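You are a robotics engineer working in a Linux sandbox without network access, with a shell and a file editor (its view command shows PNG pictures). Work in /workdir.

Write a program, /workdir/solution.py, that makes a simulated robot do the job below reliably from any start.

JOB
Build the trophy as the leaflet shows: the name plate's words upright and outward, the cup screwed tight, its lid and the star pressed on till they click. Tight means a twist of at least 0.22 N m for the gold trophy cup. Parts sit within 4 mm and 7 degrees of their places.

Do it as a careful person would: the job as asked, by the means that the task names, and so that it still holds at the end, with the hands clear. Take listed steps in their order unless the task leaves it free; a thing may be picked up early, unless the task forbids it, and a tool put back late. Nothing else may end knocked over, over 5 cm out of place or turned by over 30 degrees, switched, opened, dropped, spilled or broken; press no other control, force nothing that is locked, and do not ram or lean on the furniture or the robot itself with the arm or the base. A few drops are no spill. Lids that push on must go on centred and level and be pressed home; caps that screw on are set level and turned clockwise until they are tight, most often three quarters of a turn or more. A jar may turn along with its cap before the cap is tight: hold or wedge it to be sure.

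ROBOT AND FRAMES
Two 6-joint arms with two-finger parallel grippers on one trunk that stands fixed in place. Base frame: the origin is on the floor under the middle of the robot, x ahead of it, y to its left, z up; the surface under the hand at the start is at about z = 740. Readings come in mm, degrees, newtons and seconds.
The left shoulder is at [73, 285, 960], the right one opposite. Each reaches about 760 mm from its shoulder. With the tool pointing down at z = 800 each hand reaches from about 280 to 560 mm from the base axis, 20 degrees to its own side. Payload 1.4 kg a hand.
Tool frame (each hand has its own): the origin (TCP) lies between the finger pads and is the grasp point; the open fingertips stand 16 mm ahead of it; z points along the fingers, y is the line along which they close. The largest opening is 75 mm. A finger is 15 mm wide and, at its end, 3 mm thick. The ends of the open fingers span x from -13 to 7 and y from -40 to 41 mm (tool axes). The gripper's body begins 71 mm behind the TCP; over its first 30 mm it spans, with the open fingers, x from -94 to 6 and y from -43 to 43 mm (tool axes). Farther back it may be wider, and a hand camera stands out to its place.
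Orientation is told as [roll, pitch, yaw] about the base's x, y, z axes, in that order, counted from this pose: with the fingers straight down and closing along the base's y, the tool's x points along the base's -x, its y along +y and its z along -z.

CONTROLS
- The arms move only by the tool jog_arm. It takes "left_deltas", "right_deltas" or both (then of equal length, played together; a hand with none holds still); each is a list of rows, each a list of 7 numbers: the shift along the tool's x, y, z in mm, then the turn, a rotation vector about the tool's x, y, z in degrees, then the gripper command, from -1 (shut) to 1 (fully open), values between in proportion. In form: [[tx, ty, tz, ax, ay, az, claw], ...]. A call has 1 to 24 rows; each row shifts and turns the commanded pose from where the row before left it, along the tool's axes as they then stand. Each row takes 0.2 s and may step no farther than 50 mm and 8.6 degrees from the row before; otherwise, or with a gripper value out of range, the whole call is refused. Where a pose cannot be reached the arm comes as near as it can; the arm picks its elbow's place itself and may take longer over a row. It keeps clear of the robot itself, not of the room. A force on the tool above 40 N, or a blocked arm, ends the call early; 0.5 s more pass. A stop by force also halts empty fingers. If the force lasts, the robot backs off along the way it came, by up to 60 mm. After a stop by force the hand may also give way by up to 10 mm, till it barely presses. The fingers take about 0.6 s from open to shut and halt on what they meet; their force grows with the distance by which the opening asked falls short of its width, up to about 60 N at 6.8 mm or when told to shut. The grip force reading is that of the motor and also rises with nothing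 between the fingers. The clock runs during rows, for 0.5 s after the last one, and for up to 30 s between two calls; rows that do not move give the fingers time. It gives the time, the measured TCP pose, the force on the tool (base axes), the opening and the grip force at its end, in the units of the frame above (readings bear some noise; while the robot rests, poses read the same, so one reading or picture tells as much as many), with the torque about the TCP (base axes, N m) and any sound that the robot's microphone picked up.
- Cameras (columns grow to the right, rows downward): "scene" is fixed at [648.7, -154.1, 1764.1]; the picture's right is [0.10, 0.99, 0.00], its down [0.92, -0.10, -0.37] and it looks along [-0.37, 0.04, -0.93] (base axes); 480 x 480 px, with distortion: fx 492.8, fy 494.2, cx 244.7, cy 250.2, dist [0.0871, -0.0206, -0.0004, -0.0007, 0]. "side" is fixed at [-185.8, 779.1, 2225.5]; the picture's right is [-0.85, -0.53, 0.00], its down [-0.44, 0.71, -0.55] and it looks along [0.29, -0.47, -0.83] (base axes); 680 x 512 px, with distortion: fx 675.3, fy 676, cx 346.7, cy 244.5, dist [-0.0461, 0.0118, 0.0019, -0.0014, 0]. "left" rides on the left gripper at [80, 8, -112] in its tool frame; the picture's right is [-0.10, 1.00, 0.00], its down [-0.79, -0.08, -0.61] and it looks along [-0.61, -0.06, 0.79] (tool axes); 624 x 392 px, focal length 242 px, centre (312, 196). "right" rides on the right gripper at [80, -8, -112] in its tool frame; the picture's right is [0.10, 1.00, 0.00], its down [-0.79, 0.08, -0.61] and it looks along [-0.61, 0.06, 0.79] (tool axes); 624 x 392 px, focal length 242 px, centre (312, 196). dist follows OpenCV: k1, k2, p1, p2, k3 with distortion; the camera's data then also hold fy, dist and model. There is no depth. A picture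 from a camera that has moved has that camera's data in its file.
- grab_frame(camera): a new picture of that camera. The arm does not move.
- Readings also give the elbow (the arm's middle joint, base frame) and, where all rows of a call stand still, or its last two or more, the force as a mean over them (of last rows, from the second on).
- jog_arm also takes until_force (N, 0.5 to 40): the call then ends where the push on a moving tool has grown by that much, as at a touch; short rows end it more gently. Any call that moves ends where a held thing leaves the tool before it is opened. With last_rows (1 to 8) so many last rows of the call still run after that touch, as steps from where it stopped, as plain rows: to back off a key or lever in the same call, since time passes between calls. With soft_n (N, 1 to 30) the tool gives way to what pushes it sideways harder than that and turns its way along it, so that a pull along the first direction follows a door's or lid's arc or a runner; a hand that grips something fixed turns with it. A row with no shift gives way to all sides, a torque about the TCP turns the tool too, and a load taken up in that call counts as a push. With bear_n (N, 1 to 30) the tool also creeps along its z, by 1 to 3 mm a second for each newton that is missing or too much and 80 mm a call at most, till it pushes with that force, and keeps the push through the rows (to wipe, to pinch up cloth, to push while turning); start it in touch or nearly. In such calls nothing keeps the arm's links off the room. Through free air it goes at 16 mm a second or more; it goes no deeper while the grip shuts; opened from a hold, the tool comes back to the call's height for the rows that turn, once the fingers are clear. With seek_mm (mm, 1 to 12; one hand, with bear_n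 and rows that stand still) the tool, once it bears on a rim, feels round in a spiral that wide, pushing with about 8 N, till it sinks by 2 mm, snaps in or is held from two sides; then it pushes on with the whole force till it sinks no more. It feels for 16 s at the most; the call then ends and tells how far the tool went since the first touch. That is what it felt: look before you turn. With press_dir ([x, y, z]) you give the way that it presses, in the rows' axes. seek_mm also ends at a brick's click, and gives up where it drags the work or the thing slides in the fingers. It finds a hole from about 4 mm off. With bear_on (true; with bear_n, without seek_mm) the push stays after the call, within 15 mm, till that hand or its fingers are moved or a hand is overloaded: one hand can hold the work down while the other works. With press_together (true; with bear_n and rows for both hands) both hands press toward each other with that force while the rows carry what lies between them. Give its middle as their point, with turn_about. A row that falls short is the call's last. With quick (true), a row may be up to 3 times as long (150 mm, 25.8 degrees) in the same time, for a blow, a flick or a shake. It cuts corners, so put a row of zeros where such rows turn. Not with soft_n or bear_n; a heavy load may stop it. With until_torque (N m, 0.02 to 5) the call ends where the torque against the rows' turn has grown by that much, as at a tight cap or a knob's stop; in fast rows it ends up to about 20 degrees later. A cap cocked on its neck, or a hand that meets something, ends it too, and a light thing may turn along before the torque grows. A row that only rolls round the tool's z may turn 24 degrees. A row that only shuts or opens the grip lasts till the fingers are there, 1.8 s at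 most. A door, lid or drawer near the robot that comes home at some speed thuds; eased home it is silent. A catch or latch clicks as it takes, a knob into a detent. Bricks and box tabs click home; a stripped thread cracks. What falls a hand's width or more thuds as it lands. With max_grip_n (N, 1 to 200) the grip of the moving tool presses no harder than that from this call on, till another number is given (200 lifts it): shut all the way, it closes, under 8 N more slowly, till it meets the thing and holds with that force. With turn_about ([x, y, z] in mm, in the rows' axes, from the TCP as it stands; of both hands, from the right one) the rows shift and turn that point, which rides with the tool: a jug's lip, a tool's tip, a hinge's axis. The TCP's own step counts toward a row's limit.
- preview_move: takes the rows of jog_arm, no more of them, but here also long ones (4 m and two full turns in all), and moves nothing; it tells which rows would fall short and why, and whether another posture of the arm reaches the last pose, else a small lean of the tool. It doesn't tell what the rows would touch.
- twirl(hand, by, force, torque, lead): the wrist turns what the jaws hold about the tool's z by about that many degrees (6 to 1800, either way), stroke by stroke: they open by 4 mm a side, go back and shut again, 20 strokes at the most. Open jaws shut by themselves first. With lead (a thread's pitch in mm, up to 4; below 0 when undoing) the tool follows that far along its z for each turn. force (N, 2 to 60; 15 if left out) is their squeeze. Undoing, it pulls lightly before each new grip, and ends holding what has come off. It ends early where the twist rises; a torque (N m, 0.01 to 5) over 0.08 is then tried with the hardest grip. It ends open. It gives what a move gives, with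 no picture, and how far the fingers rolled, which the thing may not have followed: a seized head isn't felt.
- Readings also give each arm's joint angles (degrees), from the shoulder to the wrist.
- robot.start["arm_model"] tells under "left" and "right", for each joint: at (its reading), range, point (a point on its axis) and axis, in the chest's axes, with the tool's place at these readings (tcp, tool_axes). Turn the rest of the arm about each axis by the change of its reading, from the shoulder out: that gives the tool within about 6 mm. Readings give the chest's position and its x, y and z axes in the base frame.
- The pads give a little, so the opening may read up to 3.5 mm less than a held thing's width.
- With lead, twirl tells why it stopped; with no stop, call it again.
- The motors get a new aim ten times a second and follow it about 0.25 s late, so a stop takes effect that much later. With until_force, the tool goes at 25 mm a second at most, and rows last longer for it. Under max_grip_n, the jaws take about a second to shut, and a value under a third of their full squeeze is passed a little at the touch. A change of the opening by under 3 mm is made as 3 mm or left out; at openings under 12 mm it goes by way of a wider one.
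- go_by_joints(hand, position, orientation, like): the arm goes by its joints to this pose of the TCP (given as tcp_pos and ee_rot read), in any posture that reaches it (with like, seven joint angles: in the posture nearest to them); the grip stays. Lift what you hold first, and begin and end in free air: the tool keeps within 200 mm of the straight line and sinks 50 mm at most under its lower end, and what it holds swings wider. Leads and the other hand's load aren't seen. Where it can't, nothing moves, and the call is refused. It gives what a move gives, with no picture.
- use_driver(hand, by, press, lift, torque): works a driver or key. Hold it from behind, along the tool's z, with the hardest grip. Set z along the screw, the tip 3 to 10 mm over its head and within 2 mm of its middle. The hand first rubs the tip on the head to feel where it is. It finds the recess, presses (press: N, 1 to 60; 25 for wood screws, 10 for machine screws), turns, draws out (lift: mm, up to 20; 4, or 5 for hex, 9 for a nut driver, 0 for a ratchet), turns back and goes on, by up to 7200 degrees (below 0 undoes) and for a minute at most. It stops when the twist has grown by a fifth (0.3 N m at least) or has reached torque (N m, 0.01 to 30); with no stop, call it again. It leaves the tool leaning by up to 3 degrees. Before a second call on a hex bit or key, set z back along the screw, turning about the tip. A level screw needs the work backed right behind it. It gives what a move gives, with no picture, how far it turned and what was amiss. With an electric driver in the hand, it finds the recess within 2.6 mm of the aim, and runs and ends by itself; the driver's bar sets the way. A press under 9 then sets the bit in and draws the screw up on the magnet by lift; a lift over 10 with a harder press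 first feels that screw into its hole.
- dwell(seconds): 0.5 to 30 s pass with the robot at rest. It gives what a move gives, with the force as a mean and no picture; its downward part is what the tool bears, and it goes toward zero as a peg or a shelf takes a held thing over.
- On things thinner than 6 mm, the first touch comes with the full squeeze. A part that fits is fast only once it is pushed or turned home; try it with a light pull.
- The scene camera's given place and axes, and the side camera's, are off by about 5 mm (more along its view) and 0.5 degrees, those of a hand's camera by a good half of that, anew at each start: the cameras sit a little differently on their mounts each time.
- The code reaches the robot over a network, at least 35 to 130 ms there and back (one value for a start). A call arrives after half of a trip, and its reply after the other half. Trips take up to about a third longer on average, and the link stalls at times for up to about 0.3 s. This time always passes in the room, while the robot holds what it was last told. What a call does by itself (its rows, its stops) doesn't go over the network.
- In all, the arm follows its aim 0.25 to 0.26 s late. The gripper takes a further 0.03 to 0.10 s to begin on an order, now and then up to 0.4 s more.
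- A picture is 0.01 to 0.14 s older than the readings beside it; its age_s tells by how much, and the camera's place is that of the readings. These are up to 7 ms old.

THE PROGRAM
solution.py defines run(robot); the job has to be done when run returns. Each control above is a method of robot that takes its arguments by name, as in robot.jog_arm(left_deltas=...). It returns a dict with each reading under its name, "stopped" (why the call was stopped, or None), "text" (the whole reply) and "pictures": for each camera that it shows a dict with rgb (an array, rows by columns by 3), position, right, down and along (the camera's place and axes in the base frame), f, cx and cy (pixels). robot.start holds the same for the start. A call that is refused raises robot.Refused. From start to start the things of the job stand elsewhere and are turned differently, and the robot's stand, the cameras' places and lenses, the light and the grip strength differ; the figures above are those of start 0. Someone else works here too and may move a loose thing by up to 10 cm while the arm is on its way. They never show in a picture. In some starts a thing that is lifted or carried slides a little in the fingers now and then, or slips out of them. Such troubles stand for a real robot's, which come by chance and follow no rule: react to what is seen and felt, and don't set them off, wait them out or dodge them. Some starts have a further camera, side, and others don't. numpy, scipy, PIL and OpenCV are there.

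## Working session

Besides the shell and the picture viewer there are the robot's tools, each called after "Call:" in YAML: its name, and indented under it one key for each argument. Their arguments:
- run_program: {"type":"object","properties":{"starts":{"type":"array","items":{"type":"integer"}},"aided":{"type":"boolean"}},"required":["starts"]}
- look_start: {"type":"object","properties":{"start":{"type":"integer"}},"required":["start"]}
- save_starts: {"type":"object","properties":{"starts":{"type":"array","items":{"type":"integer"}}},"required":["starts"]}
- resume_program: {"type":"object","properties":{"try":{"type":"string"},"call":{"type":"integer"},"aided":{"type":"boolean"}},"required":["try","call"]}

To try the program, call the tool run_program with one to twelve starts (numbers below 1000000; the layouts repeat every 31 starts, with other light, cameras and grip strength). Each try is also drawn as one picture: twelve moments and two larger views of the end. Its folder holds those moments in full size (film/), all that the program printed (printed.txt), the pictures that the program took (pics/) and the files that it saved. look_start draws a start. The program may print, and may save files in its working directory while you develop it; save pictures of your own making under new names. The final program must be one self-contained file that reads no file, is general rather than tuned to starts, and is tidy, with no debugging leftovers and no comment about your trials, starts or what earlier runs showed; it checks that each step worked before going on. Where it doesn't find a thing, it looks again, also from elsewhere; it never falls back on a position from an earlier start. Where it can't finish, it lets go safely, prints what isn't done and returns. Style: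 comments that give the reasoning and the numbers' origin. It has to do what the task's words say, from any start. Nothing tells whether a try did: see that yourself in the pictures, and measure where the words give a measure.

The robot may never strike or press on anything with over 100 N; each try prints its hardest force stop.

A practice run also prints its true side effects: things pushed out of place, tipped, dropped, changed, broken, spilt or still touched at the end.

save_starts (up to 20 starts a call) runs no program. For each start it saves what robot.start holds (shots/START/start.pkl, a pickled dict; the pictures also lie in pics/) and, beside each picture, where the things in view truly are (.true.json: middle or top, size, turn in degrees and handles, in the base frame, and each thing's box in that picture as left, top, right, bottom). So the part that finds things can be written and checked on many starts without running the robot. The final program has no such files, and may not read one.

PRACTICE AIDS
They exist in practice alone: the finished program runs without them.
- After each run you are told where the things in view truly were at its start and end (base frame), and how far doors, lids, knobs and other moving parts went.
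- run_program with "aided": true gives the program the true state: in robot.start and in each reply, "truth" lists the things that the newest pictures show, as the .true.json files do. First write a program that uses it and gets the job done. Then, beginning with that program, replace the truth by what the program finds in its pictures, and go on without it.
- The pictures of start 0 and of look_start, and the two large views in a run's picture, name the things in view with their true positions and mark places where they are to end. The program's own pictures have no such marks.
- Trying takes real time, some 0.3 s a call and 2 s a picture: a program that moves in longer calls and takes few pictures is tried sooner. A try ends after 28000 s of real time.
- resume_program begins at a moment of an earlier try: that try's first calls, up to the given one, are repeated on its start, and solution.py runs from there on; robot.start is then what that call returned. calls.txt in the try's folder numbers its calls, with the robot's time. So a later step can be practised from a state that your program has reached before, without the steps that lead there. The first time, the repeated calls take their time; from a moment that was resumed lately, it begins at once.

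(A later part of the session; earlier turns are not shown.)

```bash
cd /workdir; cat src/i_hands.py
```

```text
# ---------------------------------------------------------------------------------------------
# Fetching things and setting them down.
# ---------------------------------------------------------------------------------------------

ANY_WAY = np.arange(0, 360, 15)


class Grip:
    """How the pads meet a part.

    height: on the z axis of a frame in the part. ahead: of the TCP. width: of the part there.
    squeeze: in N. floor: the fingertips' least height. spins, leans: the tool's turns about
    that axis and from it. price: counts against this grip in planning.
    """

    def __init__(self, height, ahead, width, squeeze, floor,
                 spins=ANY_WAY, leans=np.arange(0, 360, 5), frame=np.eye(4), price=0):
        self.width, self.squeeze, self.floor, self.frame, self.price = width, squeeze, floor, frame, price
        self.pads, self.opening = carry(frame, height * Z), min(width + 24, 75)
        pad = shift(0.45 * ahead - 4, 0, ahead)         # on the finger's slanting middle line
        tools = frame @ shift(height * Z) @ turn(Z, spins)[:, None] @ turn(Y, -np.array(leans)) @ DOWN @ inverse(pad)
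        self.tools = tools.reshape(-1, 4, 4)

    def tools_for(self, pose):
        """The tool's poses on a part at that pose, with the fingers pointing down and clear of the table."""
        tools, frame = pose @ self.tools, pose @ self.frame
        # The jaws close level, but round a part that lies on its side they may turn by 30 degrees.
        standing = frame[2, 2] > 0.9
        tools = tools[(abs(tools[..., 2, 1]) < (0.06 if abs(frame[2, 2]) > 0.9 else 0.51)) & (tools[..., 2, 2] < -0.45)]
        lowest = fingertip_height(tools) - abs(tools[..., 2, 1]) * self.opening / 2
        floor = frame[2, 3] + self.floor if standing else TABLE - 1.5
        return shift(np.maximum(floor - lowest, 0)[:, None] * Z) @ tools


def by_foot(height, ahead, width):
    """A grip on a toppled part, from its side or from below, that leaves its head free for the other hand."""
    return Grip(height, ahead, width, 40, 0, np.r_[-30:31:15, 150:211:15], np.arange(65, 296, 10))


def across_star(x, y, spin, width):
    """A grip on the lying star, at that place from its middle."""
    return Grip(5, 9, width, 25, -1.5, [spin, spin + 180], frame=inverse(STAR_LYING) @ shift(x, y, 0))


def across_plate(y, spin, width):
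    """A grip on the lying plate, that far from its middle toward a long edge."""
    return Grip(1, 14, width, 50, -1.5, [spin, spin + 180], np.arange(-50, 51, 5),
                inverse(resting('plate')) @ shift(0, y, 0), 1)


# Heights and widths are the models'. A part's first grip is for putting it in, its second for holding it out.
# The base is carried by what is still bare of its rod, and at last by the cup; leaning by more than
# 40 degrees, the wrist can't lift it.
# The plate is best held by its ends, where the camera sees its face, and else by its faces; the leans
# keep the hand off the rod. The star is held out by its lower points.
GRIPS = {'base': [*(Grip(125, 0, 6, 60, floor, leans=np.arange(-40, 41, 5)) for floor in (62, 134, 163)),
                  Grip(214, 2, 55.2, 60, 180, leans=[-15, 0, 15])],
         'plate': [Grip(33, 9, 62, 50, 27, [90], np.arange(40, 65, 5)),
                   Grip(33, 14, 62, 50, 0, [90, 270], np.r_[75:106:5, 255:286:5]),
                   Grip(33, 9, 2, 50, 27, [0, 180], np.r_[-50:-10:5, 60], price=10)],
         'drum': [Grip(9, 9, 55.7, 40, 1), by_foot(7, 9, 55.7)],
         'dish': [Grip(4, 10, 53.6, 40, -1.5), by_foot(4, 9, 53.6)],
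         'column': [Grip(60, 0, 39.1, 30, 20), by_foot(12, 4, 39.1)],
         'top': [Grip(10, 9, 47.7, 40, 1), by_foot(9, 9, 47.7)],
         'stem': [Grip(26, 4, 24, 60, 6), by_foot(2, 5, 32)],
         'cup': [Grip(54, 2, 55.2, 40, 20), by_foot(34, 4, 53)],
         'lid': [Grip(26, 8, 15.8, 40, 19), by_foot(7.4, 8, 56)],
         'star': [Grip(35.9, 5, 36.1, 60, 0, [90], [22]), across_star(0, 16, 90, 22.3)]}
# Further grips, only for moving these two away from where they are hard to take.
SPARE_GRIPS = {'plate': [across_plate(0, 0, 38), *(across_plate(y, 90, 62) for y in (-12, 0, 12))],
               'star': [across_star(0, -5.8, 90, 36.1), across_star(0, 5.6, 0, 49),
                        across_star(3.5, 4.9, 54, 36.1), across_star(-3.5, 4.9, -54, 36.1)]}
FINGERTIP = np.array([[x, 0, FINGER[-1][0], 1] for x in FINGER[-1][1:3]])
BASE_WEIGHT = 8.0                               # N, weighed by the arm

# A way to move a thing: the arm, its grip, the tool's pose in the thing's frame, and where to.
Plan = namedtuple('Plan', 'cost arm grip tool target')


def lack(value, wanted, unit):
    """The price of a value that falls short of the wanted one. A price of 1 is a slight drawback, 10 a grave one."""
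    return (np.maximum(wanted - value, 0) / unit) ** 2


def leaning(tools):
    """The angles by which tools lean from pointing straight down."""
    return np.degrees(np.arccos(np.clip(-tools[..., 2, 2], -1, 1)))


def fingertip_height(tools):
    return (tools[..., 2, :] @ FINGERTIP.T).min(-1)


def backed(tools, top):
    """The tool poses drawn back along their own axes, till the fingertips are 22 mm over that height."""
    length = np.clip((top + 22 - fingertip_height(tools)) / np.maximum(-tools[..., 2, 2], 0.1), 35, 110)
    return tools @ shift(-length[..., None] * Z)


def all_ways(spots, rest=np.eye(4)):
    """Poses on these spots, in every heading."""
    return (shift(spots)[:, None] @ turn(Z, ANY_WAY) @ rest).reshape(-1, 4, 4)


def crowding(arm, tools, opening, other_tool, other_opening):
    """How awkwardly near to the other hand each of these tool poses brings an arm's hand."""
    own, theirs = (S[S[:, 3] > 0] for S in (hand_spheres(arm.side, opening), hand_spheres(-arm.side, other_opening)))
    centres = carry(other_tool, theirs[:, :3])
    gap = np.array([(cdist(carry(tool, own[:, :3]), centres) - own[:, 3:] - theirs[:, 3]).min() for tool in tools])
    return np.where(gap > 25, lack(gap, 70, 15), np.inf)


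class Handler(Bench):
    def strain(self, arm, stages, opening, skip):
        """How awkward it is to lead the tool through these stages (each an array of poses); inf if it can't."""
        q = arm.rig.joints(np.array(stages))
        spare = leeway(q).min(0)
        cost = np.full(len(spare), np.inf)
        q, spare, able = q[:, spare > 1.5], spare[spare > 1.5], spare > 1.5
        if able.any():
            gap = self.room.clearance(arm, q, opening, skip=(*skip, 'other arm'), floor=False).min(0)
            # Best are 14 degrees to each joint's limit, a straight wrist, and 15 mm to everything.
            cost[able] = lack(spare, 14, 5) + ((q[0, :, 4] - 90) / 30) ** 2 + (q[0, :, 5] / 80) ** 2
            cost[able] += np.where(gap > 1, lack(gap, 15, 7), np.inf)
            # The robot's shelf shouldn't come between the camera and what the fingers hold.
            eye, aim = (place(np.array(stages)[:, able] @ T) for T in (arm.rig.mount, shift(25 * Z)))
            share = np.clip((eye - SHELF)[..., 2] / np.maximum(eye - aim, 1)[..., 2], 0, 1)
            cost[able] += lack((eye[..., 0] + share * (aim - eye)[..., 0]).min(0), SHELF[0] + 20, 8)
        return cost

    def company(self, name):
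        """The obstacles that a hand has to come near in taking a thing."""
        return ('base', 'rod') if name == 'base' else (name, 'stand') if self.raised(name) else (name,)

    def grasps(self, name, arms, grips):
        """For each arm and grip: the tool's poses in the thing's frame, and how awkward each is to take."""
        for arm, grip in itertools.product(arms, grips):
            if arm.held == name and arm.grip is grip:
                yield arm, grip, inverse(arm.hold)[None], np.zeros(1)
            elif name in self.poses and not arm.held and len(tools := grip.tools_for(self.poses[name])):
                stages = [tools, backed(tools, self.top(name)), shift(20 * Z) @ tools]
                taking = grip.price + self.strain(arm, stages, grip.opening, self.company(name))
                # A grip that has failed may well fail again, and so may those within about 30 mm and degrees of it.
                for miss in self.misses:
                    apart = norm(place(tools) - place(miss), axis=1) + norm(rotvec(tools @ inverse(miss)), axis=1)
                    taking += 6 * np.exp(-apart / 30)
                yield arm, grip, inverse(self.poses[name]) @ tools[taking < np.inf], taking[taking < np.inf]

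    def plan(self, name, targets, prices=0.0, rises=(0, 30), dips=(), skip=(), lean=60, grasps=None):
        """The easiest way to take a thing and bring it to one of the target poses, each with its price.

        rises: the heights over a target through which it has to pass. dips: turns about its y axis for
        which there had better be room. lean: the most that the tool may lean from the vertical there.
        Returns None if there is no way.
        """
        best = Plan(np.inf, *[None] * 4)
        grips = [GRIPS[name][len(set(self.built) & {'column', 'stem', 'cup'})]] if name == 'base' else GRIPS[name]
        for arm, grip, tools, taking in self.grasps(name, self.arms, grips) if grasps is None else grasps:
            leans = np.degrees(np.arccos(np.clip(-targets[:, 2, :3] @ tools[:, :3, 2].T, -1, 1)))
            # A first sieve: the wrist can't be farther from the shoulder than the arm is long.
            spans = cdist(place(inverse(targets) @ shift(shoulder(arm.side))), place(tools @ shift(-44, 0, -240)))
            least = np.reshape(prices, (-1, 1)) + taking + (leans / 25) ** 2
            least = np.where((leans <= lean + 1) & (spans < 545), least, np.inf)
            order = np.argsort(least, axis=None)
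            for first in range(0, min(len(order), 40000), 500):
                m, n = np.unravel_index(order[first:first + 500], least.shape)
                if least[m[0], n[0]] >= best.cost:
                    break
                ends = targets[m] @ tools[n]
                stages = [shift(rise * Z) @ ends for rise in rises] + [shift(rises[0] * Z) @ ends @ shift(-50 * Z)]
                near = (*self.company(name), *skip)
                cost = least[m, n] + self.strain(arm, stages, grip.opening, near)
                if dips:
                    stages += [targets[m] @ turn(Y, dip) @ tools[n] for dip in dips]
                    cost = np.minimum(cost + 6, least[m, n] + self.strain(arm, stages, grip.opening, near))
                k = cost.argmin()
                if cost[k] < best.cost:
                    best = Plan(cost[k], arm, grip, tools[n[k]], targets[m[k]])
        return best if best.arm else None

    def close_on(self, arm, name, grip, pose, goal):
        """Shuts the jaws on a thing at that pose, with the tool at the goal."""
        if norm(place(arm.pose) - place(goal)) > 2.5:
            arm.nudge(goal, free=False)
        width = arm.shut(grip.squeeze)
        print('    shut', name, width, place(arm.pose) - place(goal), rotvec(arm.pose @ inverse(goal)))  #DBG
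        # The pads give by up to 3.5 mm.
        if not max(grip.width - 4.5, 0.5) < width < grip.width + 2.5:
            self.misses.append(goal)
            self.let_go(arm, carry(pose, self.model(name).points)[:, 2].max())
            raise Trouble(f'the fingers did not close on the {name} as they should')
        hold = inverse(arm.pose) @ pose
        arm.held, arm.grip = name, grip
        arm.hold = arm.first_hold = shift(-carry(hold, grip.pads)[1] * Y) @ hold

    def fetch(self, name, plan):
        """Looks at the thing from close by, takes it, and lifts it clear."""
        arm = plan.arm
        self.park(arm.other)
        if arm.held == name:
            return
        arm.open(plan.grip.opening)
        self.travel(arm, backed(self.poses[name] @ plan.tool, self.top(name)))
        pose = self.locate(arm, name)
        goal = pose @ plan.tool
        arm.settle(backed(goal, self.top(name)), tries=1)
        # The last mm go straight down: fingertips that meet the table stay where they meet it.
        near = shift(8 * Z) @ goal @ shift(-5 * Z)
        arm.line(near)
        arm.settle(near, tries=2)
        arm.line(near, shift(5 * Z) @ goal, goal, pace=3, free=False)
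        if name == 'plate' and self.lies(name):
            # The fingertips have to reach past it, or else bear down, or they would ride up over its 2 mm.
            if self.raised(name):
                arm.line(goal := shift(-4 * Z) @ goal, pace=3, free=False)
            if not self.raised(name) or (arm.pose - goal)[2, 3] > 2:
                arm.press(7)
        self.close_on(arm, name, plan.grip, pose, goal)
        self.note(name, None)
        self.lost_at = place(pose)
        arm.push = BASE_WEIGHT * Z * (name == 'base')
        arm.line(shift(20 * Z) @ arm.pose, pace=6)
        self.observe(arm)

    def withdraw(self, arm, goal):
        """Moves the tool straight toward a pose, as far as the arm reaches and keeps off the robot itself."""
        poses = np.array([between(arm.pose, goal, part) for part in np.linspace(0, 1, 11)])
        q = arm.rig.joints(poses)
        centres, radii = self.room.body(arm, np.nan_to_num(q), arm.opening)
        gap = (self.room.own_gap(arm, np.nan_to_num(q), centres) - radii)[:, :-8].min(1)
        reached = np.cumprod((leeway(q) > min(leeway(arm.q) - 0.5, 1)) & (gap > min(gap[0] - 1, 3))).sum()
        if reached > 1:
            arm.line(poses[reached - 1])

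    def let_go(self, arm, top):
        """Opens the fingers and draws them back till they are over that height."""
        arm.open(arm.opening + 20)
        self.withdraw(arm, backed(arm.pose, top))
        if fingertip_height(arm.pose) < top + 10:
            self.withdraw(arm, shift((top + 20 - fingertip_height(arm.pose)) * Z) @ arm.pose)

    def set_down(self, arm, target):
        name, goal = arm.held, target @ inverse(arm.hold)
        self.travel(arm, shift(25 * Z) @ goal)
        self.observe(arm)
        # If the thing has shifted in the fingers, the table will turn it back; only its height matters.
        planned, lowest = (carry(pose, self.model(name).points)[:, 2].min() for pose in (target, goal @ arm.hold))
        goal = shift((planned - lowest) * Z) @ goal
        arm.settle(shift(8 * Z) @ goal, tries=1)
        arm.line(shift(-2 * Z) @ goal, pace=3, free=False)
        if arm.push.any():
            arm.press(0)
        if name == 'star':
            middle = carry(target, MODELS[name].middle)
            target = shift(*middle[:2], TABLE) @ turn(Z, heading(target[:3, 2]) + 90) @ STAR_LYING
        self.note(name, target)
        self.let_go(arm, self.top(name))
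        self.locate(arm, name)

    def free_spots(self, name, radius):
        """Places on the table with room for a thing of that radius, and the room to spare at each."""
        spots = np.dstack([self.room.centres, np.full(Room.CELLS, TABLE)])[::2, ::2].reshape(-1, 3)
        skip = (name, 'rod') if name == 'base' else (name,)
        # A hand needs no room at the table's edge, so a mm to spare counts threefold there.
        spare = np.minimum(self.room.gap(spots, skip) - radius, 3 * (self.room.lookup(self.room.table, spots) - radius))
        return spots[spare > 15], spare[spare > 15]

    def put_away(self, arm):
        """Sets the held thing down on the nearest free spot, the way it was picked up."""
        name, arm.hold = arm.held, arm.first_hold
        spots, spare = self.free_spots(name, 66 if name == 'base' else 32)
        prices = norm((spots - place(arm.pose))[:, :2], axis=1) / 50 + lack(spare, 60, 20)
        self.lay(name, spots, prices)

    def relay(self, name, arms):
        """Moves a part to where these arms have it at hand: 400 mm out, mid-way in the reach of an upright tool."""
        spots, spare = self.free_spots(name, 32)
        radii = np.array([norm((spots - shoulder(arm.side))[:, :2], axis=1) for arm in arms])
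        spare = np.minimum(spare, spots[:, 0] - SHELF[0] - 32)
        self.lay(name, spots, (((radii - 400) / 50) ** 2).mean(0) + lack(spare, 80, 20))

    def lay(self, name, spots, prices):
        """Moves a thing to the best of these spots."""
        rests, grip = [resting(name)], next((arm.grip for arm in self.arms if arm.held == name), None)
        if grip is GRIPS['star'][0]:
            # Held along its axis, the star is stood on its peg at a slant, from which it sinks flat.
            rests = [shift(0, STAR_MIDDLE, 3) @ turn(X, 52) @ turn(Z, 180)]
        elif name == 'plate' and grip in GRIPS[name][::2]:
            rests = [np.eye(4)]
        elif name in TILTS and (grip is GRIPS[name][1] or self.lies(name)):
            rests = toppled(name)
        targets = np.concatenate([all_ways(spots, rest) for rest in rests])
        self.move(name, targets, np.tile(np.repeat(prices, len(ANY_WAY)), len(rests)))

    def move(self, name, targets, prices=0.0):
        grasps = self.grasps(name, self.arms, GRIPS[name] + SPARE_GRIPS[name]) if name in SPARE_GRIPS else None
        plan = self.plan(name, targets, prices, grasps=grasps)
        if plan is None:
            raise Trouble(f'there is no way to move the {name}')
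        print('  move', name, plan.arm.name, round(plan.cost, 1), place(plan.target), heading(plan.target[:3, 0]), angle(plan.tool[:3, 2], -Z))  #DBG
        self.fetch(name, plan)
        self.set_down(plan.arm, plan.target)

    def meetings(self, name, taker, takes):
        """Yields plans for the other hand to hold a part out, each with one of the taker's poses on the part."""
        giver = taker.other
        spots = np.mgrid[280:521:60, -120:121:80, 900:1061:80].reshape(3, -1).T
        wrists = (turn(X, np.arange(-60, 61, 20))[:, None] @ turn(Z, np.arange(-90, 91, 30))).reshape(-1, 4, 4)
        tools = np.array([facing(taker.side, spot, np.arange(10, 91, 20)) for spot in spots])
        tools = (tools[..., None, :, :] @ wrists).reshape(-1, 4, 4)
        prices = self.strain(taker, [tools, tools @ shift(-70 * Z)], 60, ()) + (leaning(tools) / 25) ** 2
        tools, prices = tools[prices < 30], prices[prices < 30]
        # A part is passed low and well inside the table's edge: what falls may bounce about as far as it dropped.
        margins = self.room.lookup(self.room.table, place(tools))
        prices += np.minimum(lack(margins, tools[:, 2, 3] - TABLE - 30, 40), 16)
        grasps = self.grasps(name, [giver], [giver.grip if giver.held else GRIPS[name][1]])
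        for take, (_, grip, own, taking) in itertools.product(takes, grasps):
            # The star's points leave so little to hold that it has to be taken in an easy, well measured posture.
            if len(own) and (name != 'star' or taking.min() < 4):
                grasp = giver, grip, own, taking + crowding(giver, own, grip.width, take, GRIPS[name][0].opening)
                if plan := self.plan(name, tools @ inverse(take), prices, (0,), lean=120, grasps=[grasp]):
                    yield plan, take

    def hand_over(self, name, takers, flip=np.eye(4)):
        """Gets a part into one of these hands in the grip for putting it in, and returns that hand.

        A lying part can only be picked up from its side, but has to be put in along its axis. So the
        other hand picks it up and holds it out. flip: takes the part as if it were turned by that.
        """
        grip = GRIPS[name][0]
        takes = flip @ grip.tools[leaning(grip.tools) < 56]
        if name in ROUND:
            takes = takes[(leaning(takes) < 1) & (abs(takes[:, 0, 1]) > 0.999)]     # across the jaws that hold it
        for _ in range(3):
            options = [option for taker in takers for option in self.meetings(name, taker, takes)]
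            if options:
                break
            self.relay(name, [taker.other for taker in takers])
        else:
            raise Trouble(f'the {name} cannot be held out')
        plan, take = min(options, key=lambda option: option[0].cost)
        giver, taker = plan.arm, plan.arm.other
        print('  pass', round(plan.cost, 1), place(plan.target), giver.rig.joints(plan.target @ plan.tool), taker.rig.joints(plan.target @ take))  #DBG
        self.fetch(name, plan)
        mark('fetched')  #DBG
        self.travel(giver, plan.target @ inverse(giver.hold))
        self.observe(giver)
        taker.open(grip.opening)
        pose = giver.pose @ giver.hold
        self.lost_at = place(pose)
        self.travel(taker, pose @ take @ shift(-70 * Z))
        mark('met')  #DBG
        for back in (35, 12):
            pose = self.sight_held_out(taker, pose)
            taker.settle(pose @ take @ shift(-back * Z), tries=2)
        taker.line(pose @ take, pace=4)
        self.close_on(taker, name, grip, pose @ flip, pose @ take)
        giver.open(giver.opening + 12)
        self.withdraw(giver, giver.pose @ shift(-60 * Z))
        self.park(giver)
        giver.open(75)
        self.observe(taker)
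        return taker

    def regrip_plate(self):
        """Passes the plate from hand to hand till it is held by its upper corners, its words toward the camera."""
        words = 0
        for _ in range(5):
            # Each pass changes the edge that is held and, unless the words are merely upside down, the face.
            flip = about(MODELS['plate'].middle, turn(Y if words else X, 180))
            takers = [arm.other for arm in self.arms if arm.held] or self.arms
            words = self.read_plate(self.hand_over('plate', takers, flip))
            if words > 0:
                return
        raise Trouble('the words on the plate cannot be made out')

    @staticmethod
    def sight_held_out(taker, guess):
        """The pose of the part in the other hand, from a picture of the taker's camera."""
        view, giver = taker.look(), taker.other
        hand = fingers(giver.opening, 1).moved(guess @ inverse(giver.hold))
        fit = view.fit(MODELS[giver.held], guess, (4, 4, 4, 2, 2, 2), 14, hand)
        print('    held out', round(fit.support, 2), place(inverse(guess) @ fit.pose), rotvec(inverse(guess) @ fit.pose))  #DBG
        if fit.support < 0.45:
            giver.unsure = True
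            raise Trouble(f'the {giver.held} is not seen in the other hand')
        return fit.pose

    def retreat(self, arm):
        """Takes a hand up out of harm's way, with what it still holds."""
        arm.resync()
        if arm.held and abs(arm.opening - arm.width) > min(0.5 * arm.width, 5):
            self.lost_at = place(arm.pose)
            arm.open(75)
        if arm.held == 'base':
            arm.push = BASE_WEIGHT * Z
            return self.put_away(arm)
        if not arm.held and arm.claw < 1:
            self.let_go(arm, TABLE)
        lowest = carry(arm.pose, self.load(arm))[:, 2].min() if arm.held else fingertip_height(arm.pose)
        at_trophy = 'base' in self.poses and norm((place(arm.pose) - place(self.poses['base']))[:2]) < 60
        over = self.top('base') if at_trophy else TABLE + ROD_TIP
        if lowest < over + 20:
            self.withdraw(arm, shift((over + 25 - lowest) * Z) @ arm.pose)
        if not arm.held:
            arm.open(75)

    def clear_way(self, name):
        """Moves aside the loose parts that keep both hands from a thing, the nearest first."""
        here = place(self.poses[name])
        distances = {part: norm(place(T) - here) for part, T in self.poses.items() if part in KIT[2:] and part != name}
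        for part in sorted(distances, key=distances.get):
            # A leaning hand, with its camera, overhangs the table by up to 200 mm.
            if distances[part] > 200 or any(len(taking) for *_, taking in self.grasps(name, self.arms, GRIPS[name])):
                return
            spots, spare = self.free_spots(part, 32)
            self.lay(part, spots, lack(norm(spots - here, axis=1), 300, 30) + lack(spare, 80, 20))

    def recover(self, part, again):
        """Finds out afresh where everything is. After a repeated mishap, the part is also found or taken anew."""
        for arm in self.arms:
            self.retreat(arm)
        if again and part in self.poses:
            self.lost_at = place(self.poses.pop(part))
        self.take_stock()
        doubtful = [arm for arm in self.arms if arm.held and (arm.unsure or again or arm.grip not in GRIPS[arm.held])]
        for arm in self.arms:
            arm.unsure = False
        for arm in doubtful:
            if arm.grip in GRIPS['plate']:
                self.regrip_plate()
            else:
                self.put_away(arm)
        if part in self.poses:
            self.clear_way(part)
```

```bash
cd /workdir; cat src/j_job.py src/z_run.py
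```

```text
# ---------------------------------------------------------------------------------------------
# The job.
# ---------------------------------------------------------------------------------------------

SLOTTING = {'rises': (0, 45), 'dips': (-7, 7)}      # the room that slot_plate needs, in mm and degrees
CUP_TURNING = Grip(54, 2, 55.2, 60, 20, np.arange(0, -360, -10), [0])


class Job(Handler):
    def __init__(self, robot):
        super().__init__(robot)
        self.turned, self.twists = 0, []        # how far the cup has been turned, and the twists read on the way

    def near_arm(self):
        return min(self.arms, key=self.radius)

    def radius(self, arm):
        return norm((place(self.poses['base']) - shoulder(arm.side))[:2])

    def site_prices(self, spots):
        """How ill each spot suits the building: cup, lid and star need an upright tool high over it."""
        prices = []
        for arm in self.arms:
            radius = norm((spots - shoulder(arm.side))[:, :2], axis=1)
            # An upright tool reaches that high from about 220 to 345 mm out; a part beyond 570 mm has to be relayed.
            far = sum(norm((place(T) - shoulder(arm.side))[:2]) > 570
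                      for name, T in self.poses.items() if name in ROUND)
            prices.append(((radius - 285) / 35) ** 2 + 0.7 * far)
        # The survey measures the arms over the parts, so they are less true far out to the sides.
        return np.min(prices, 0) + lack(380, abs(spots[:, 1]), 80)

    def plate_plan(self):
        return self.plan('plate', self.poses['base'][None] @ SEATS['plate'], skip=('base',), **SLOTTING)

    def plate_sites(self):
        """Free spots for the base while the plate is put in, and their prices."""
        spots, spare = self.free_spots('base', 66)
        # Should the base have to be moved while one hand holds the plate, the other has to be able to reach it.
        farthest = np.max([norm((spots - shoulder(arm.side))[:, :2], axis=1) for arm in self.arms], 0)
        prices = np.minimum(self.site_prices(spots), 12) + lack(spare, 90, 30) + np.minimum(lack(520, farthest, 25), 20)
        # The leaning hand is 124 mm wide, and has to stay clear of the robot's shelf.
        return spots, prices + lack(spots[:, 0], SHELF[0] + 124, 25)

    def site_for_plate(self):
        """A pose for the base in which the plate can be brought to its holder, if possible on a good site."""
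        here, (spots, prices) = self.poses['base'], self.plate_sites()
        try:
            for patience in range(20):
                self.note('base', None)
                wish = self.plan('plate', all_ways(spots, SEATS['plate']), np.repeat(prices, len(ANY_WAY)), **SLOTTING)
                if wish is None:
                    break
                site = wish.target @ inverse(SEATS['plate'])
                self.note('base', site)
                fitting = self.plate_plan()
                self.note('base', here)
                moving = self.plan('base', site @ turn(Z, ANY_WAY))
                if fitting and moving and fitting.cost < wish.cost + 2 and moving.cost < 4 + patience:
                    return site
                prices[norm(spots - place(site), axis=1) < 70] += 5
        finally:
            self.note('base', here)
        return None

    def turn_base_for_plate(self):
        """Moves and turns the base, unless the plate can easily be put in as it stands."""
        plan = self.plate_plan()
        easy = plan and plan.cost < (8 if plan.arm.held else 5 + plan.grip.price)
        if easy and norm(place(plan.target) - shoulder(plan.arm.side)) < 560:
            return
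        site = self.site_for_plate()
        # A leaning tool can't turn it at will: it is then set on the site as it comes, and turned there bit by bit.
        for moves in range(0 if site is None else 4):
            self.move('base', site @ turn(Z, ANY_WAY), 30 * (ANY_WAY > 0) + moves * abs(wrap(ANY_WAY)) / 10)
            if norm(rotvec(site @ inverse(self.poses['base']))) < 10:
                break

    def ensure_site(self):
        """Keeps the base where an arm can finish the trophy, with room for it to wander in the screwing."""
        slack = 35 if 'stem' in self.built else 15 * ('drum' in self.built)
        for _ in range(3):
            if 220 - slack < self.radius(self.near_arm()) < 345 + slack:
                return
            spots, spare = self.free_spots('base', 66)
            prices = self.site_prices(spots) + lack(spare, 70, 30)
            self.move('base', all_ways(spots), np.repeat(prices, len(ANY_WAY)))

    # --- Feeling a part in ---------------------------------------------------------------------

    def lead(self, arm, *poses, pace=2):
        """Leads the held part through these poses; where it can't follow, it presses with 0.5 N a mm."""
        arm.line(*(pose @ inverse(arm.hold) for pose in poses), pace=pace, free=False)

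    def present(self, arm, pose):
        """Brings the held part's underside as exactly as can be to that pose, in free air."""
        arm.settle(pose @ inverse(arm.hold), place(arm.hold))

    def slot_plate(self, arm, seat, side):
        """Feeds the plate into its slot, first the lower corner on that side. Tells whether it went in.

        The slot has well under a mm of play, but its back is the block's face, which stands from
        18 mm (the rails' tops) to 25 mm over the seat: each corner in turn is leant on that.
        """
        corner = np.array([31.0 * side, 1, 0])

        def pose(out, back, up, dip=6, lead=2):
            """That corner's offset from its place, and the degrees by which it dips and leads toward the block."""
            slant = turn(Z, side * lead) @ turn(Y, side * dip) @ turn(X, 1.5)
            return seat @ shift(side * out, back, up) @ about(corner, slant)

        def reached():
            return (carry(inverse(seat) @ arm.pose @ arm.hold, corner) - corner) * [side, 1, 1]

        def back_out():
            self.lead(arm, pose(-2.5, min(reached()[1], 0) - 1, 28, 3, 0), pace=4)
            return False

        for _ in range(3):
            self.present(arm, pose(-2.5, -4, 22))
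            if 20.3 < reached()[2] < 23.5:
                break
        print('    before', reached())  #DBG
        self.lead(arm, pose(-2.5, 2.5, 22))
        face = reached()[1]
        print('    leant', reached(), arm.force)  #DBG
        if not -2.3 < face < 3.3:
            return back_out()
        # Down the face, then along it till the corner meets the end of the slot.
        self.lead(arm, pose(-2.5, face + 1.5, 21), pose(-2.5, face + 1.5, 14.5), pose(5, face + 1.5, 14.5))
        end = reached()[0]
        print('    corner', reached(), arm.force)  #DBG
        if end > 3.5 or reached()[2] > 16.3:
            return back_out()
        # The other corner is swung against the face, and dips in.
        self.lead(arm, pose(end + 1, face + 1, 14.5), pose(end + 1, face + 1, 14.5, lead=-2),
                  pose(end, face + 1, 8, dip=2, lead=-1.5))
        print('    both', reached(), arm.force)  #DBG
        if place(inverse(seat) @ arm.pose @ arm.hold)[2] > 13.5:
            return back_out()
        self.lead(arm, seat @ shift(*reached()[:2] * [side, 1], 0), pace=3)
        print('    home', reached(), arm.force)  #DBG
        return reached()[2] < 4 or back_out()

    def insert_plate(self):
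        if self.lies('plate'):
            # Either hand may end up with the plate, and the other can't lift the base from much beyond 580 mm.
            if max(map(self.radius, self.arms)) > 580:
                spots, prices = self.plate_sites()
                self.move('base', all_ways(spots), np.repeat(prices, len(ANY_WAY)))
            self.regrip_plate()
        self.turn_base_for_plate()
        mark('base')  #DBG
        plan = self.plate_plan()
        if plan is None:
            raise Trouble('there is no way to bring the plate to its holder')
        arm = plan.arm
        self.fetch('plate', plan)
        self.travel(arm, shift(45 * Z) @ self.poses['base'] @ SEATS['plate'] @ inverse(arm.hold))
        mark('hover')  #DBG
        # Taken by its faces, straight from the stand, the plate is seen edge on and can't be read.
        if arm.grip.width > 2 and self.read_plate(arm) < 1:
            arm.unsure = True
            raise Trouble('the plate is held the wrong way round')
        for side in (1, -1) * 3:
            self.present(arm, self.locate(arm, 'base') @ SEATS['plate'] @ shift(0, -5, 30))
            seat = self.locate(arm, 'base') @ SEATS['plate']
            if self.plate_plan() is None:
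                raise Trouble('the plate has shifted in the fingers')
            if self.slot_plate(arm, seat, side):
                return self.release(arm, SEATS['plate'])
        raise Trouble('the plate does not go into its holder')

    def release(self, arm, seat):
        """Lets go of the held part on the trophy, and checks that it is on that seat, if need be from all sides."""
        name, self.lost_at = arm.held, place(self.poses['base'] @ seat)
        top = max(self.top('base'), carry(arm.pose @ arm.hold, MODELS[name].points)[:, 2].max())
        self.let_go(arm, top)
        self.room.posts[name] = [(*self.lost_at[:2], 30, top)]
        views = itertools.chain([self.observe(arm)], self.circle_round(arm, self.lost_at))
        if not any(self.seated(view, name, seat) for view in views):
            raise Trouble(f'the {name} is not seen on its seat')
        self.build(name, seat)

    def find_hole(self, arm, entry):
        """Taps the held part down lightly here and there round the entry pose, till it sinks in.

        Returns the pose at which it entered. The holes have about 1 mm of play, and the arm lands
        about as far from its aim; so each tap goes where the odds are best after the misses so far.
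        """
        def offset():
            return place(arm.pose @ arm.hold) - place(entry)

        def tap(aim, level):
            self.present(arm, shift(*aim, level + 4.5) @ entry)
            before = offset()
            self.lead(arm, shift(*aim, level - 4.5) @ entry, pace=2.5)
            print('    tap', aim, before, offset(), arm.force)  #DBG
            return before, offset()

        # A first tap beside the hole tells the height at which the part is stopped.
        aim = 5 * arm.pose[:2, 1]
        touch = tap(aim, 0)[1]
        level, drift = touch[2] - 0.5, 0.4 * (touch[:2] - aim)
        # A picture errs mostly along its line of sight, so that height also tells where the hole is. What
        # is left is about a pixel or two (1.5 mm), with a long tail for a camera that is a degree askew.
        sight = place(entry) - place(arm.rig.camera(arm.q))
        grid = np.moveaxis(np.mgrid[-6:6.01:0.25, -6:6.01:0.25], 0, -1)
        odds = (1 + (norm(grid - 0.6 * level * sight[:2] / sight[2], axis=2) / 1.5) ** 2) ** -2
        for misses in range(32):
            if misses > 1:
                self.observe(arm)               # each tap may swivel the part a little between the pads
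            aim = grid[np.unravel_index(cv2.GaussianBlur(odds, (0, 0), 3).argmax(), odds.shape)] - drift
            before, touch = tap(aim, level)
            middle = (before + touch)[:2] / 2
            if touch[2] < level - 1.3:
                self.lead(arm, shift(*middle, level - 7) @ entry)
                print('    deeper', offset(), arm.force)  #DBG
                if offset()[2] < level - 3:
                    return shift(*middle, level) @ entry
            level += 0.4 * (touch[2] - level)
            drift += 0.3 * (touch[:2] - aim - drift)
            for spot in (middle, touch[:2]):
                odds *= 1 - 0.65 * np.exp(-norm(grid - spot, axis=2) ** 2)
        arm.unsure = True
        raise Trouble(f'the {arm.held} does not go in')

    def lower(self, arm, entry, way):
        """Leads the held part that far down from the entry pose, in stages, so that nothing is forced."""
        def depth():
            return (place(entry) - place(arm.pose @ arm.hold))[2]

        def sinks(stage, aside):
            goal = min(depth() + stage, way)
            self.lead(arm, shift(aside - (goal + 1) * Z) @ entry, pace=stage / 3)
            print('    lower', aside[:2], goal, place(arm.pose @ arm.hold) - place(entry), arm.force)  #DBG
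            return depth() > goal - 2 - stage / 5

        # A part may catch on the rod's upper 26 mm; it is then lifted and tried a little aside.
        for aside in np.vstack([np.zeros(3), circle(1.2, 0, 4), circle(2, 0, 6), circle(3, 0, 6)]):
            if aside.any():
                self.lead(arm, shift(aside + (2 - depth()) * Z) @ entry)
            while sinks(6, aside):
                if depth() > min(way - 3.2, 26):
                    while depth() < way - 5.2 and sinks(16, np.zeros(3)):
                        pass
                    return
        raise Trouble(f'the {arm.held} is caught on the way down')

    def bring(self, name, height, lean, spins=ANY_WAY):
        """Fetches a part, by way of a nearer spot if need be, and holds it over the trophy."""
        for relays in range(5):
            # Farther out than 430 mm an arm stops too unsurely to find a hole.
            near = self.near_arm()
            arms = [arm for arm in self.arms if arm is near or self.radius(arm) < 430]
            grasps = self.grasps(name, arms, GRIPS[name][:1])
            entries = self.poses['base'] @ shift(height * Z) @ turn(Z, np.array(spins))
            plan = self.plan(name, entries, rises=(0, 25, -10), skip=('base', 'rod'), lean=lean, grasps=grasps)
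            # An awkward posture is also a less well measured one, so a second handling pays.
            if plan and (plan.cost < 4 or relays or plan.arm.held):
                break
            if self.lies(name):
                self.hand_over(name, [near] if name == 'star' else self.arms)
            else:
                self.relay(name, [near])
        else:
            raise Trouble(f'the {name} cannot be brought to the trophy')
        arm = plan.arm
        print('  bring', name, arm.name, round(plan.cost, 1), round(angle(plan.tool[:3, 2], -Z)), round(self.radius(arm)))  #DBG
        self.fetch(name, plan)
        self.travel(arm, shift(25 * Z) @ plan.target @ inverse(arm.hold))
        entry = inverse(self.poses['base']) @ plan.target
        self.present(arm, shift(10 * Z) @ self.over(arm, entry))
        return arm, self.over(arm, entry)

    def over(self, arm, entry):
        """A pose given in the base's frame, placed by a fresh picture of the trophy."""
        point = carry(self.locate(arm, 'base'), place(entry))
        return at(point, self.poses['base'] @ entry)

    def thread(self, name):
        """Leads a part down the rod to its seat, or till the rod's tip is 8 mm from the palm."""
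        self.ensure_site()
        arm, entry = self.bring(name, ROD_TIP, 25)
        mark('over ' + name)  #DBG
        entry = self.find_hole(arm, entry)
        tool = entry @ inverse(arm.hold)
        room = (carry(inverse(tool), place(entry))[2] + 71 - 8) / -tool[2, 2]       # the palm is 71 mm behind the TCP
        self.lower(arm, entry, min(ROD_TIP - SEATS[name][2, 3], room))
        self.release(arm, SEATS[name])

    def slip_into_dish(self, arm, entry, side):
        """Dips the column's foot on that side into the dish, whose round wall centres it. Tells whether it went in.

        Tapped on the rim, the column would swivel between the pads. At a slant of 8 degrees, the most that
        the rod inside allows, that edge is 2.7 mm lower than its middle and goes in without a touch.
        """
        way = side * arm.pose[:3, 1] * [1, 1, 0]

        def pose(along, down, slant):
            edge = place(entry) + 19.5 * way
            return shift(along * way - down * Z) @ about(edge, twist(slant * np.cross(Z, way))) @ entry

        self.present(arm, pose(-7, -3, 8))
        self.lead(arm, pose(-7, 3.5, 8))
        print('    dipped', place(arm.pose @ arm.hold) - place(entry), arm.force)  #DBG
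        self.lead(arm, pose(3.5, 4, 8))
        print('    wall', place(arm.pose @ arm.hold) - place(entry), arm.force)  #DBG
        self.lead(arm, pose(3.5, 4, 8), pose(3, 5, 0), pose(1, 9, 0))
        print('    down', place(arm.pose @ arm.hold) - place(entry), arm.force)  #DBG
        return (place(entry) - place(arm.pose @ arm.hold))[2] > 4.5

    def place_column(self):
        """The column is wide enough to go over the rod unaided, but has to find the dish, whose rim is 8 mm high."""
        self.ensure_site()
        arm, entry = self.bring('column', ROD_TIP, 25)
        mark('over column')  #DBG
        rim = SEATS['column'][2, 3] + 8
        for side, aside in zip((1, -1) * 4, (0, 0, 2, -2, -2, 2, 4, -4)):
            self.lead(arm, at([*entry[:2, 3], TABLE + rim + 10], entry), pace=8)
            entry = at(carry(self.locate(arm, 'base'), rim * Z) + aside * np.cross(arm.pose[:3, 1], Z), entry)
            if self.slip_into_dish(arm, entry, side):
                return self.release(arm, SEATS['column'])
        arm.unsure = True
        raise Trouble('the column does not go into the dish')

    # --- The cup, its lid and the star ---------------------------------------------------------

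    def place_cup(self):
        self.ensure_site()
        arm, entry = self.bring('cup', ROD_TIP, 25)
        mark('over cup')  #DBG
        self.find_hole(arm, entry)
        self.release(arm, self.seat('cup'))

    def best_stroke(self):
        """The arm, and the tool's poses in the cup's frame, for the longest clockwise turn up to 180 degrees."""
        cup = self.poses['base'] @ self.built['cup']
        tools = CUP_TURNING.tools_for(cup)
        best = (-np.inf,)
        for arm in self.arms:
            cost = self.strain(arm, [tools, shift(3 * Z) @ tools], 75, ('base', 'rod'))
            for first, length in itertools.product(range(36), range(5, 20)):
                span = (first + np.arange(length)) % 36
                if (worth := (3 - cost[span]).sum()) > best[0]:
                    best = worth, arm, inverse(cup) @ tools[span]
        if len(best) == 1:
            raise Trouble('the cup is out of reach for turning')
        return best[1:]

    def screw_cup(self):
        """Turns the cup, stroke by stroke, till the twist is well over 0.22 N m.

        The base would turn along at 0.15 N m, so the hand bears down on it meanwhile. It then slips
        at about 0.5 N m, which also keeps the thread from being forced.
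        """
        arm, tools = self.best_stroke()
        self.reach_for_cup(arm, tools[0])
        twists, base, limit = self.twists, self.poses['base'], self.turned + 360 * (THREAD + 3)
        while self.turned < limit:
            cup = self.take_cup(arm, at(place(self.locate(arm, 'base')), base), tools[0])
            for first in range(0, len(tools) - 1, 3):
                goals = cup @ tools[first:first + 4]
                arm.push = -(12 if self.turned < 360 * (THREAD - 1) else 18) * Z
                arm.line(*goals, pace=12, free=False)
                self.turned += 10 * (len(goals) - 1)
                twists.append(arm.read('torque')[2])
                # The first turn is loose, so it shows what the joints' friction adds to the reading.
                tight = min(twists[-2:]) - np.median(twists[:12]) > 0.3
                print('    twist', self.turned, twists[-1], round((arm.command - arm.motors)[5], 1), arm.force, place(arm.pose) - place(goals[-1]))  #DBG
                # A base that walks round one of its corners drags the hand aside, and would tip.
                if tight or norm((place(arm.pose) - place(goals[-1]))[:2]) > 7.5:
                    break
            arm.press(0)
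            arm.open(75)
            self.built['cup'] = shift(max(THREAD - self.turned / 360, 0) * Z) @ SEATS['cup']
            if tight:
                return self.let_go(arm, self.top('base'))
            arm.line(*shift((place(arm.pose) - place(goals[-1])) * [1, 1, 0]) @ cup @ tools[:first + 4][::-1], pace=15)
        raise Trouble('the cup does not come tight')

    def press_home(self, arm, name):
        """Bears down harder and harder till the click is heard."""
        for newtons in range(10, 56, 5):
            if 'snap' not in arm.heard:
                arm.press(newtons)
                print('    press', newtons, arm.force, place(arm.pose), arm.heard)  #DBG
        arm.press(0)
        if 'snap' not in arm.heard:
            raise Trouble(f'the {name} does not click')
        self.clicked.add(name)

    def fit_lid(self):
        self.face_arm()
        arm, entry = self.bring('lid', SEATS['lid'][2, 3] + 6, 15)
        mark('over lid')  #DBG
        arm.heard = ''
        self.find_hole(arm, entry)
        self.press_home(arm, 'lid')
        self.release(arm, SEATS['lid'])

    def face_arm(self):
        """Turns the trophy by its cup, clockwise, till the plate faces the nearer arm or away from it."""
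        for _ in range(4):
            self.ensure_site()
            arm = self.near_arm()
            self.read_heading(arm)
            base = self.poses['base']
            degrees = (heading(base[:3, 1]) - heading(place(base) - shoulder(arm.side)) + 30) % 180 - 30
            if degrees < 30:
                return
            turner, tools = self.best_stroke()
            spare = max(len(tools) - round(degrees / 10) - 1, 0)
            tools = tools[spare // 2:len(tools) - (spare + 1) // 2]
            self.reach_for_cup(turner, tools[0])
            cup = self.take_cup(turner, self.locate(turner, 'base'), tools[0])
            turner.line(*cup @ tools, pace=8, free=False)
            self.let_go(turner, self.top('base'))
        raise Trouble('the trophy does not turn')

    def reach_for_cup(self, arm, tool):
        """Brings the open hand over the cup. Far out, it has to lean away from the arm to get that high."""
        self.park(arm.other)
        if arm.held:
            self.put_away(arm)
        arm.open(75)
        goal = backed(self.poses['base'] @ self.built['cup'] @ tool, self.top('base'))
        across = carry(turn(Z, heading(place(goal) - shoulder(arm.side))), -Y)
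        goals = np.array([about(place(goal), twist(lean * across)) @ goal for lean in range(0, 16, 3)])
        self.travel(arm, goals[np.argmax(leeway(arm.rig.joints(goals)) > 1)])

    def take_cup(self, arm, base, tool):
        """Shuts the jaws on the cup's rim. Returns the cup's pose, at the height at which the hand has come to rest."""
        cup = base @ self.built['cup']
        arm.settle(cup @ tool)
        if abs(arm.shut(CUP_TURNING.squeeze) - CUP_TURNING.width + 1) > 3:
            raise Trouble('the fingers did not close on the cup as they should')
        return shift((arm.pose - cup @ tool)[2, 3] * Z) @ cup

    def fit_star(self):
        self.face_arm()
        arm, entry = self.bring('star', SEATS['star'][2, 3] + 8, 34, [0, 180])
        mark('over star')  #DBG
        arm.heard = ''
        entry = self.find_hole(arm, entry)
        self.press_home(arm, 'star')
        self.release(arm, at(place(SEATS['star']), inverse(self.poses['base']) @ entry))

    def attempt(self, part, step, *arguments):
        """Does a step; after a mishap it takes stock and, unless its part is in place by then, begins again."""
        for tries in range(8):
            try:
                if tries and self.poses:
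                    self.recover(part, tries > 1)
                if part not in self.built:
                    step(*arguments)
                return
            except (Trouble, self.link.robot.Refused) as trouble:
                print(f'Mishap: {trouble}.')
                print(' ' + '>'.join(f.name for f in traceback.extract_tb(sys.exc_info()[2])[1:])); tr(self, *TT); mark('mishap')  #DBG
        raise Trouble('too many mishaps')

    def steps(self):
        """What the leaflet asks, in its order: (what is then done, the part that it adds, the step, its arguments)."""
        return [('kit found', None, self.survey),
                ('name plate put in', 'plate', self.insert_plate),
                ('drum put on', 'drum', self.thread, 'drum'),
                ('dish put on', 'dish', self.thread, 'dish'),
                ('column put on', 'column', self.place_column),
                ('top put on', 'top', self.thread, 'top'),
                ('stem put on', 'stem', self.thread, 'stem'),
                ('cup put on', 'cup', self.place_cup),
                ('cup screwed tight', None, self.screw_cup),
                ('lid pressed on', 'lid', self.fit_lid),
                ('star pressed on', 'star', self.fit_star)]

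    def stand_clear(self):
        """Sets down whatever is still held, and takes both hands away."""
        for arm in self.arms:
            for action in (self.retreat, lambda arm: arm.held and self.put_away(arm), self.park):
                try:
                    action(arm)
                except (Trouble, self.link.robot.Refused) as trouble:
                    print(f'Mishap: {trouble}.')


def run(robot):
    job = Job(robot)
    steps = job.steps()
    try:
        while steps:
            job.attempt(*steps[0][1:])
            print(f'Done: {steps.pop(0)[0]}.')
    except Trouble as trouble:
        print(f'Giving up, {trouble}. Not done: {"; ".join(step[0] for step in steps)}.')
    finally:
        job.stand_clear()
```

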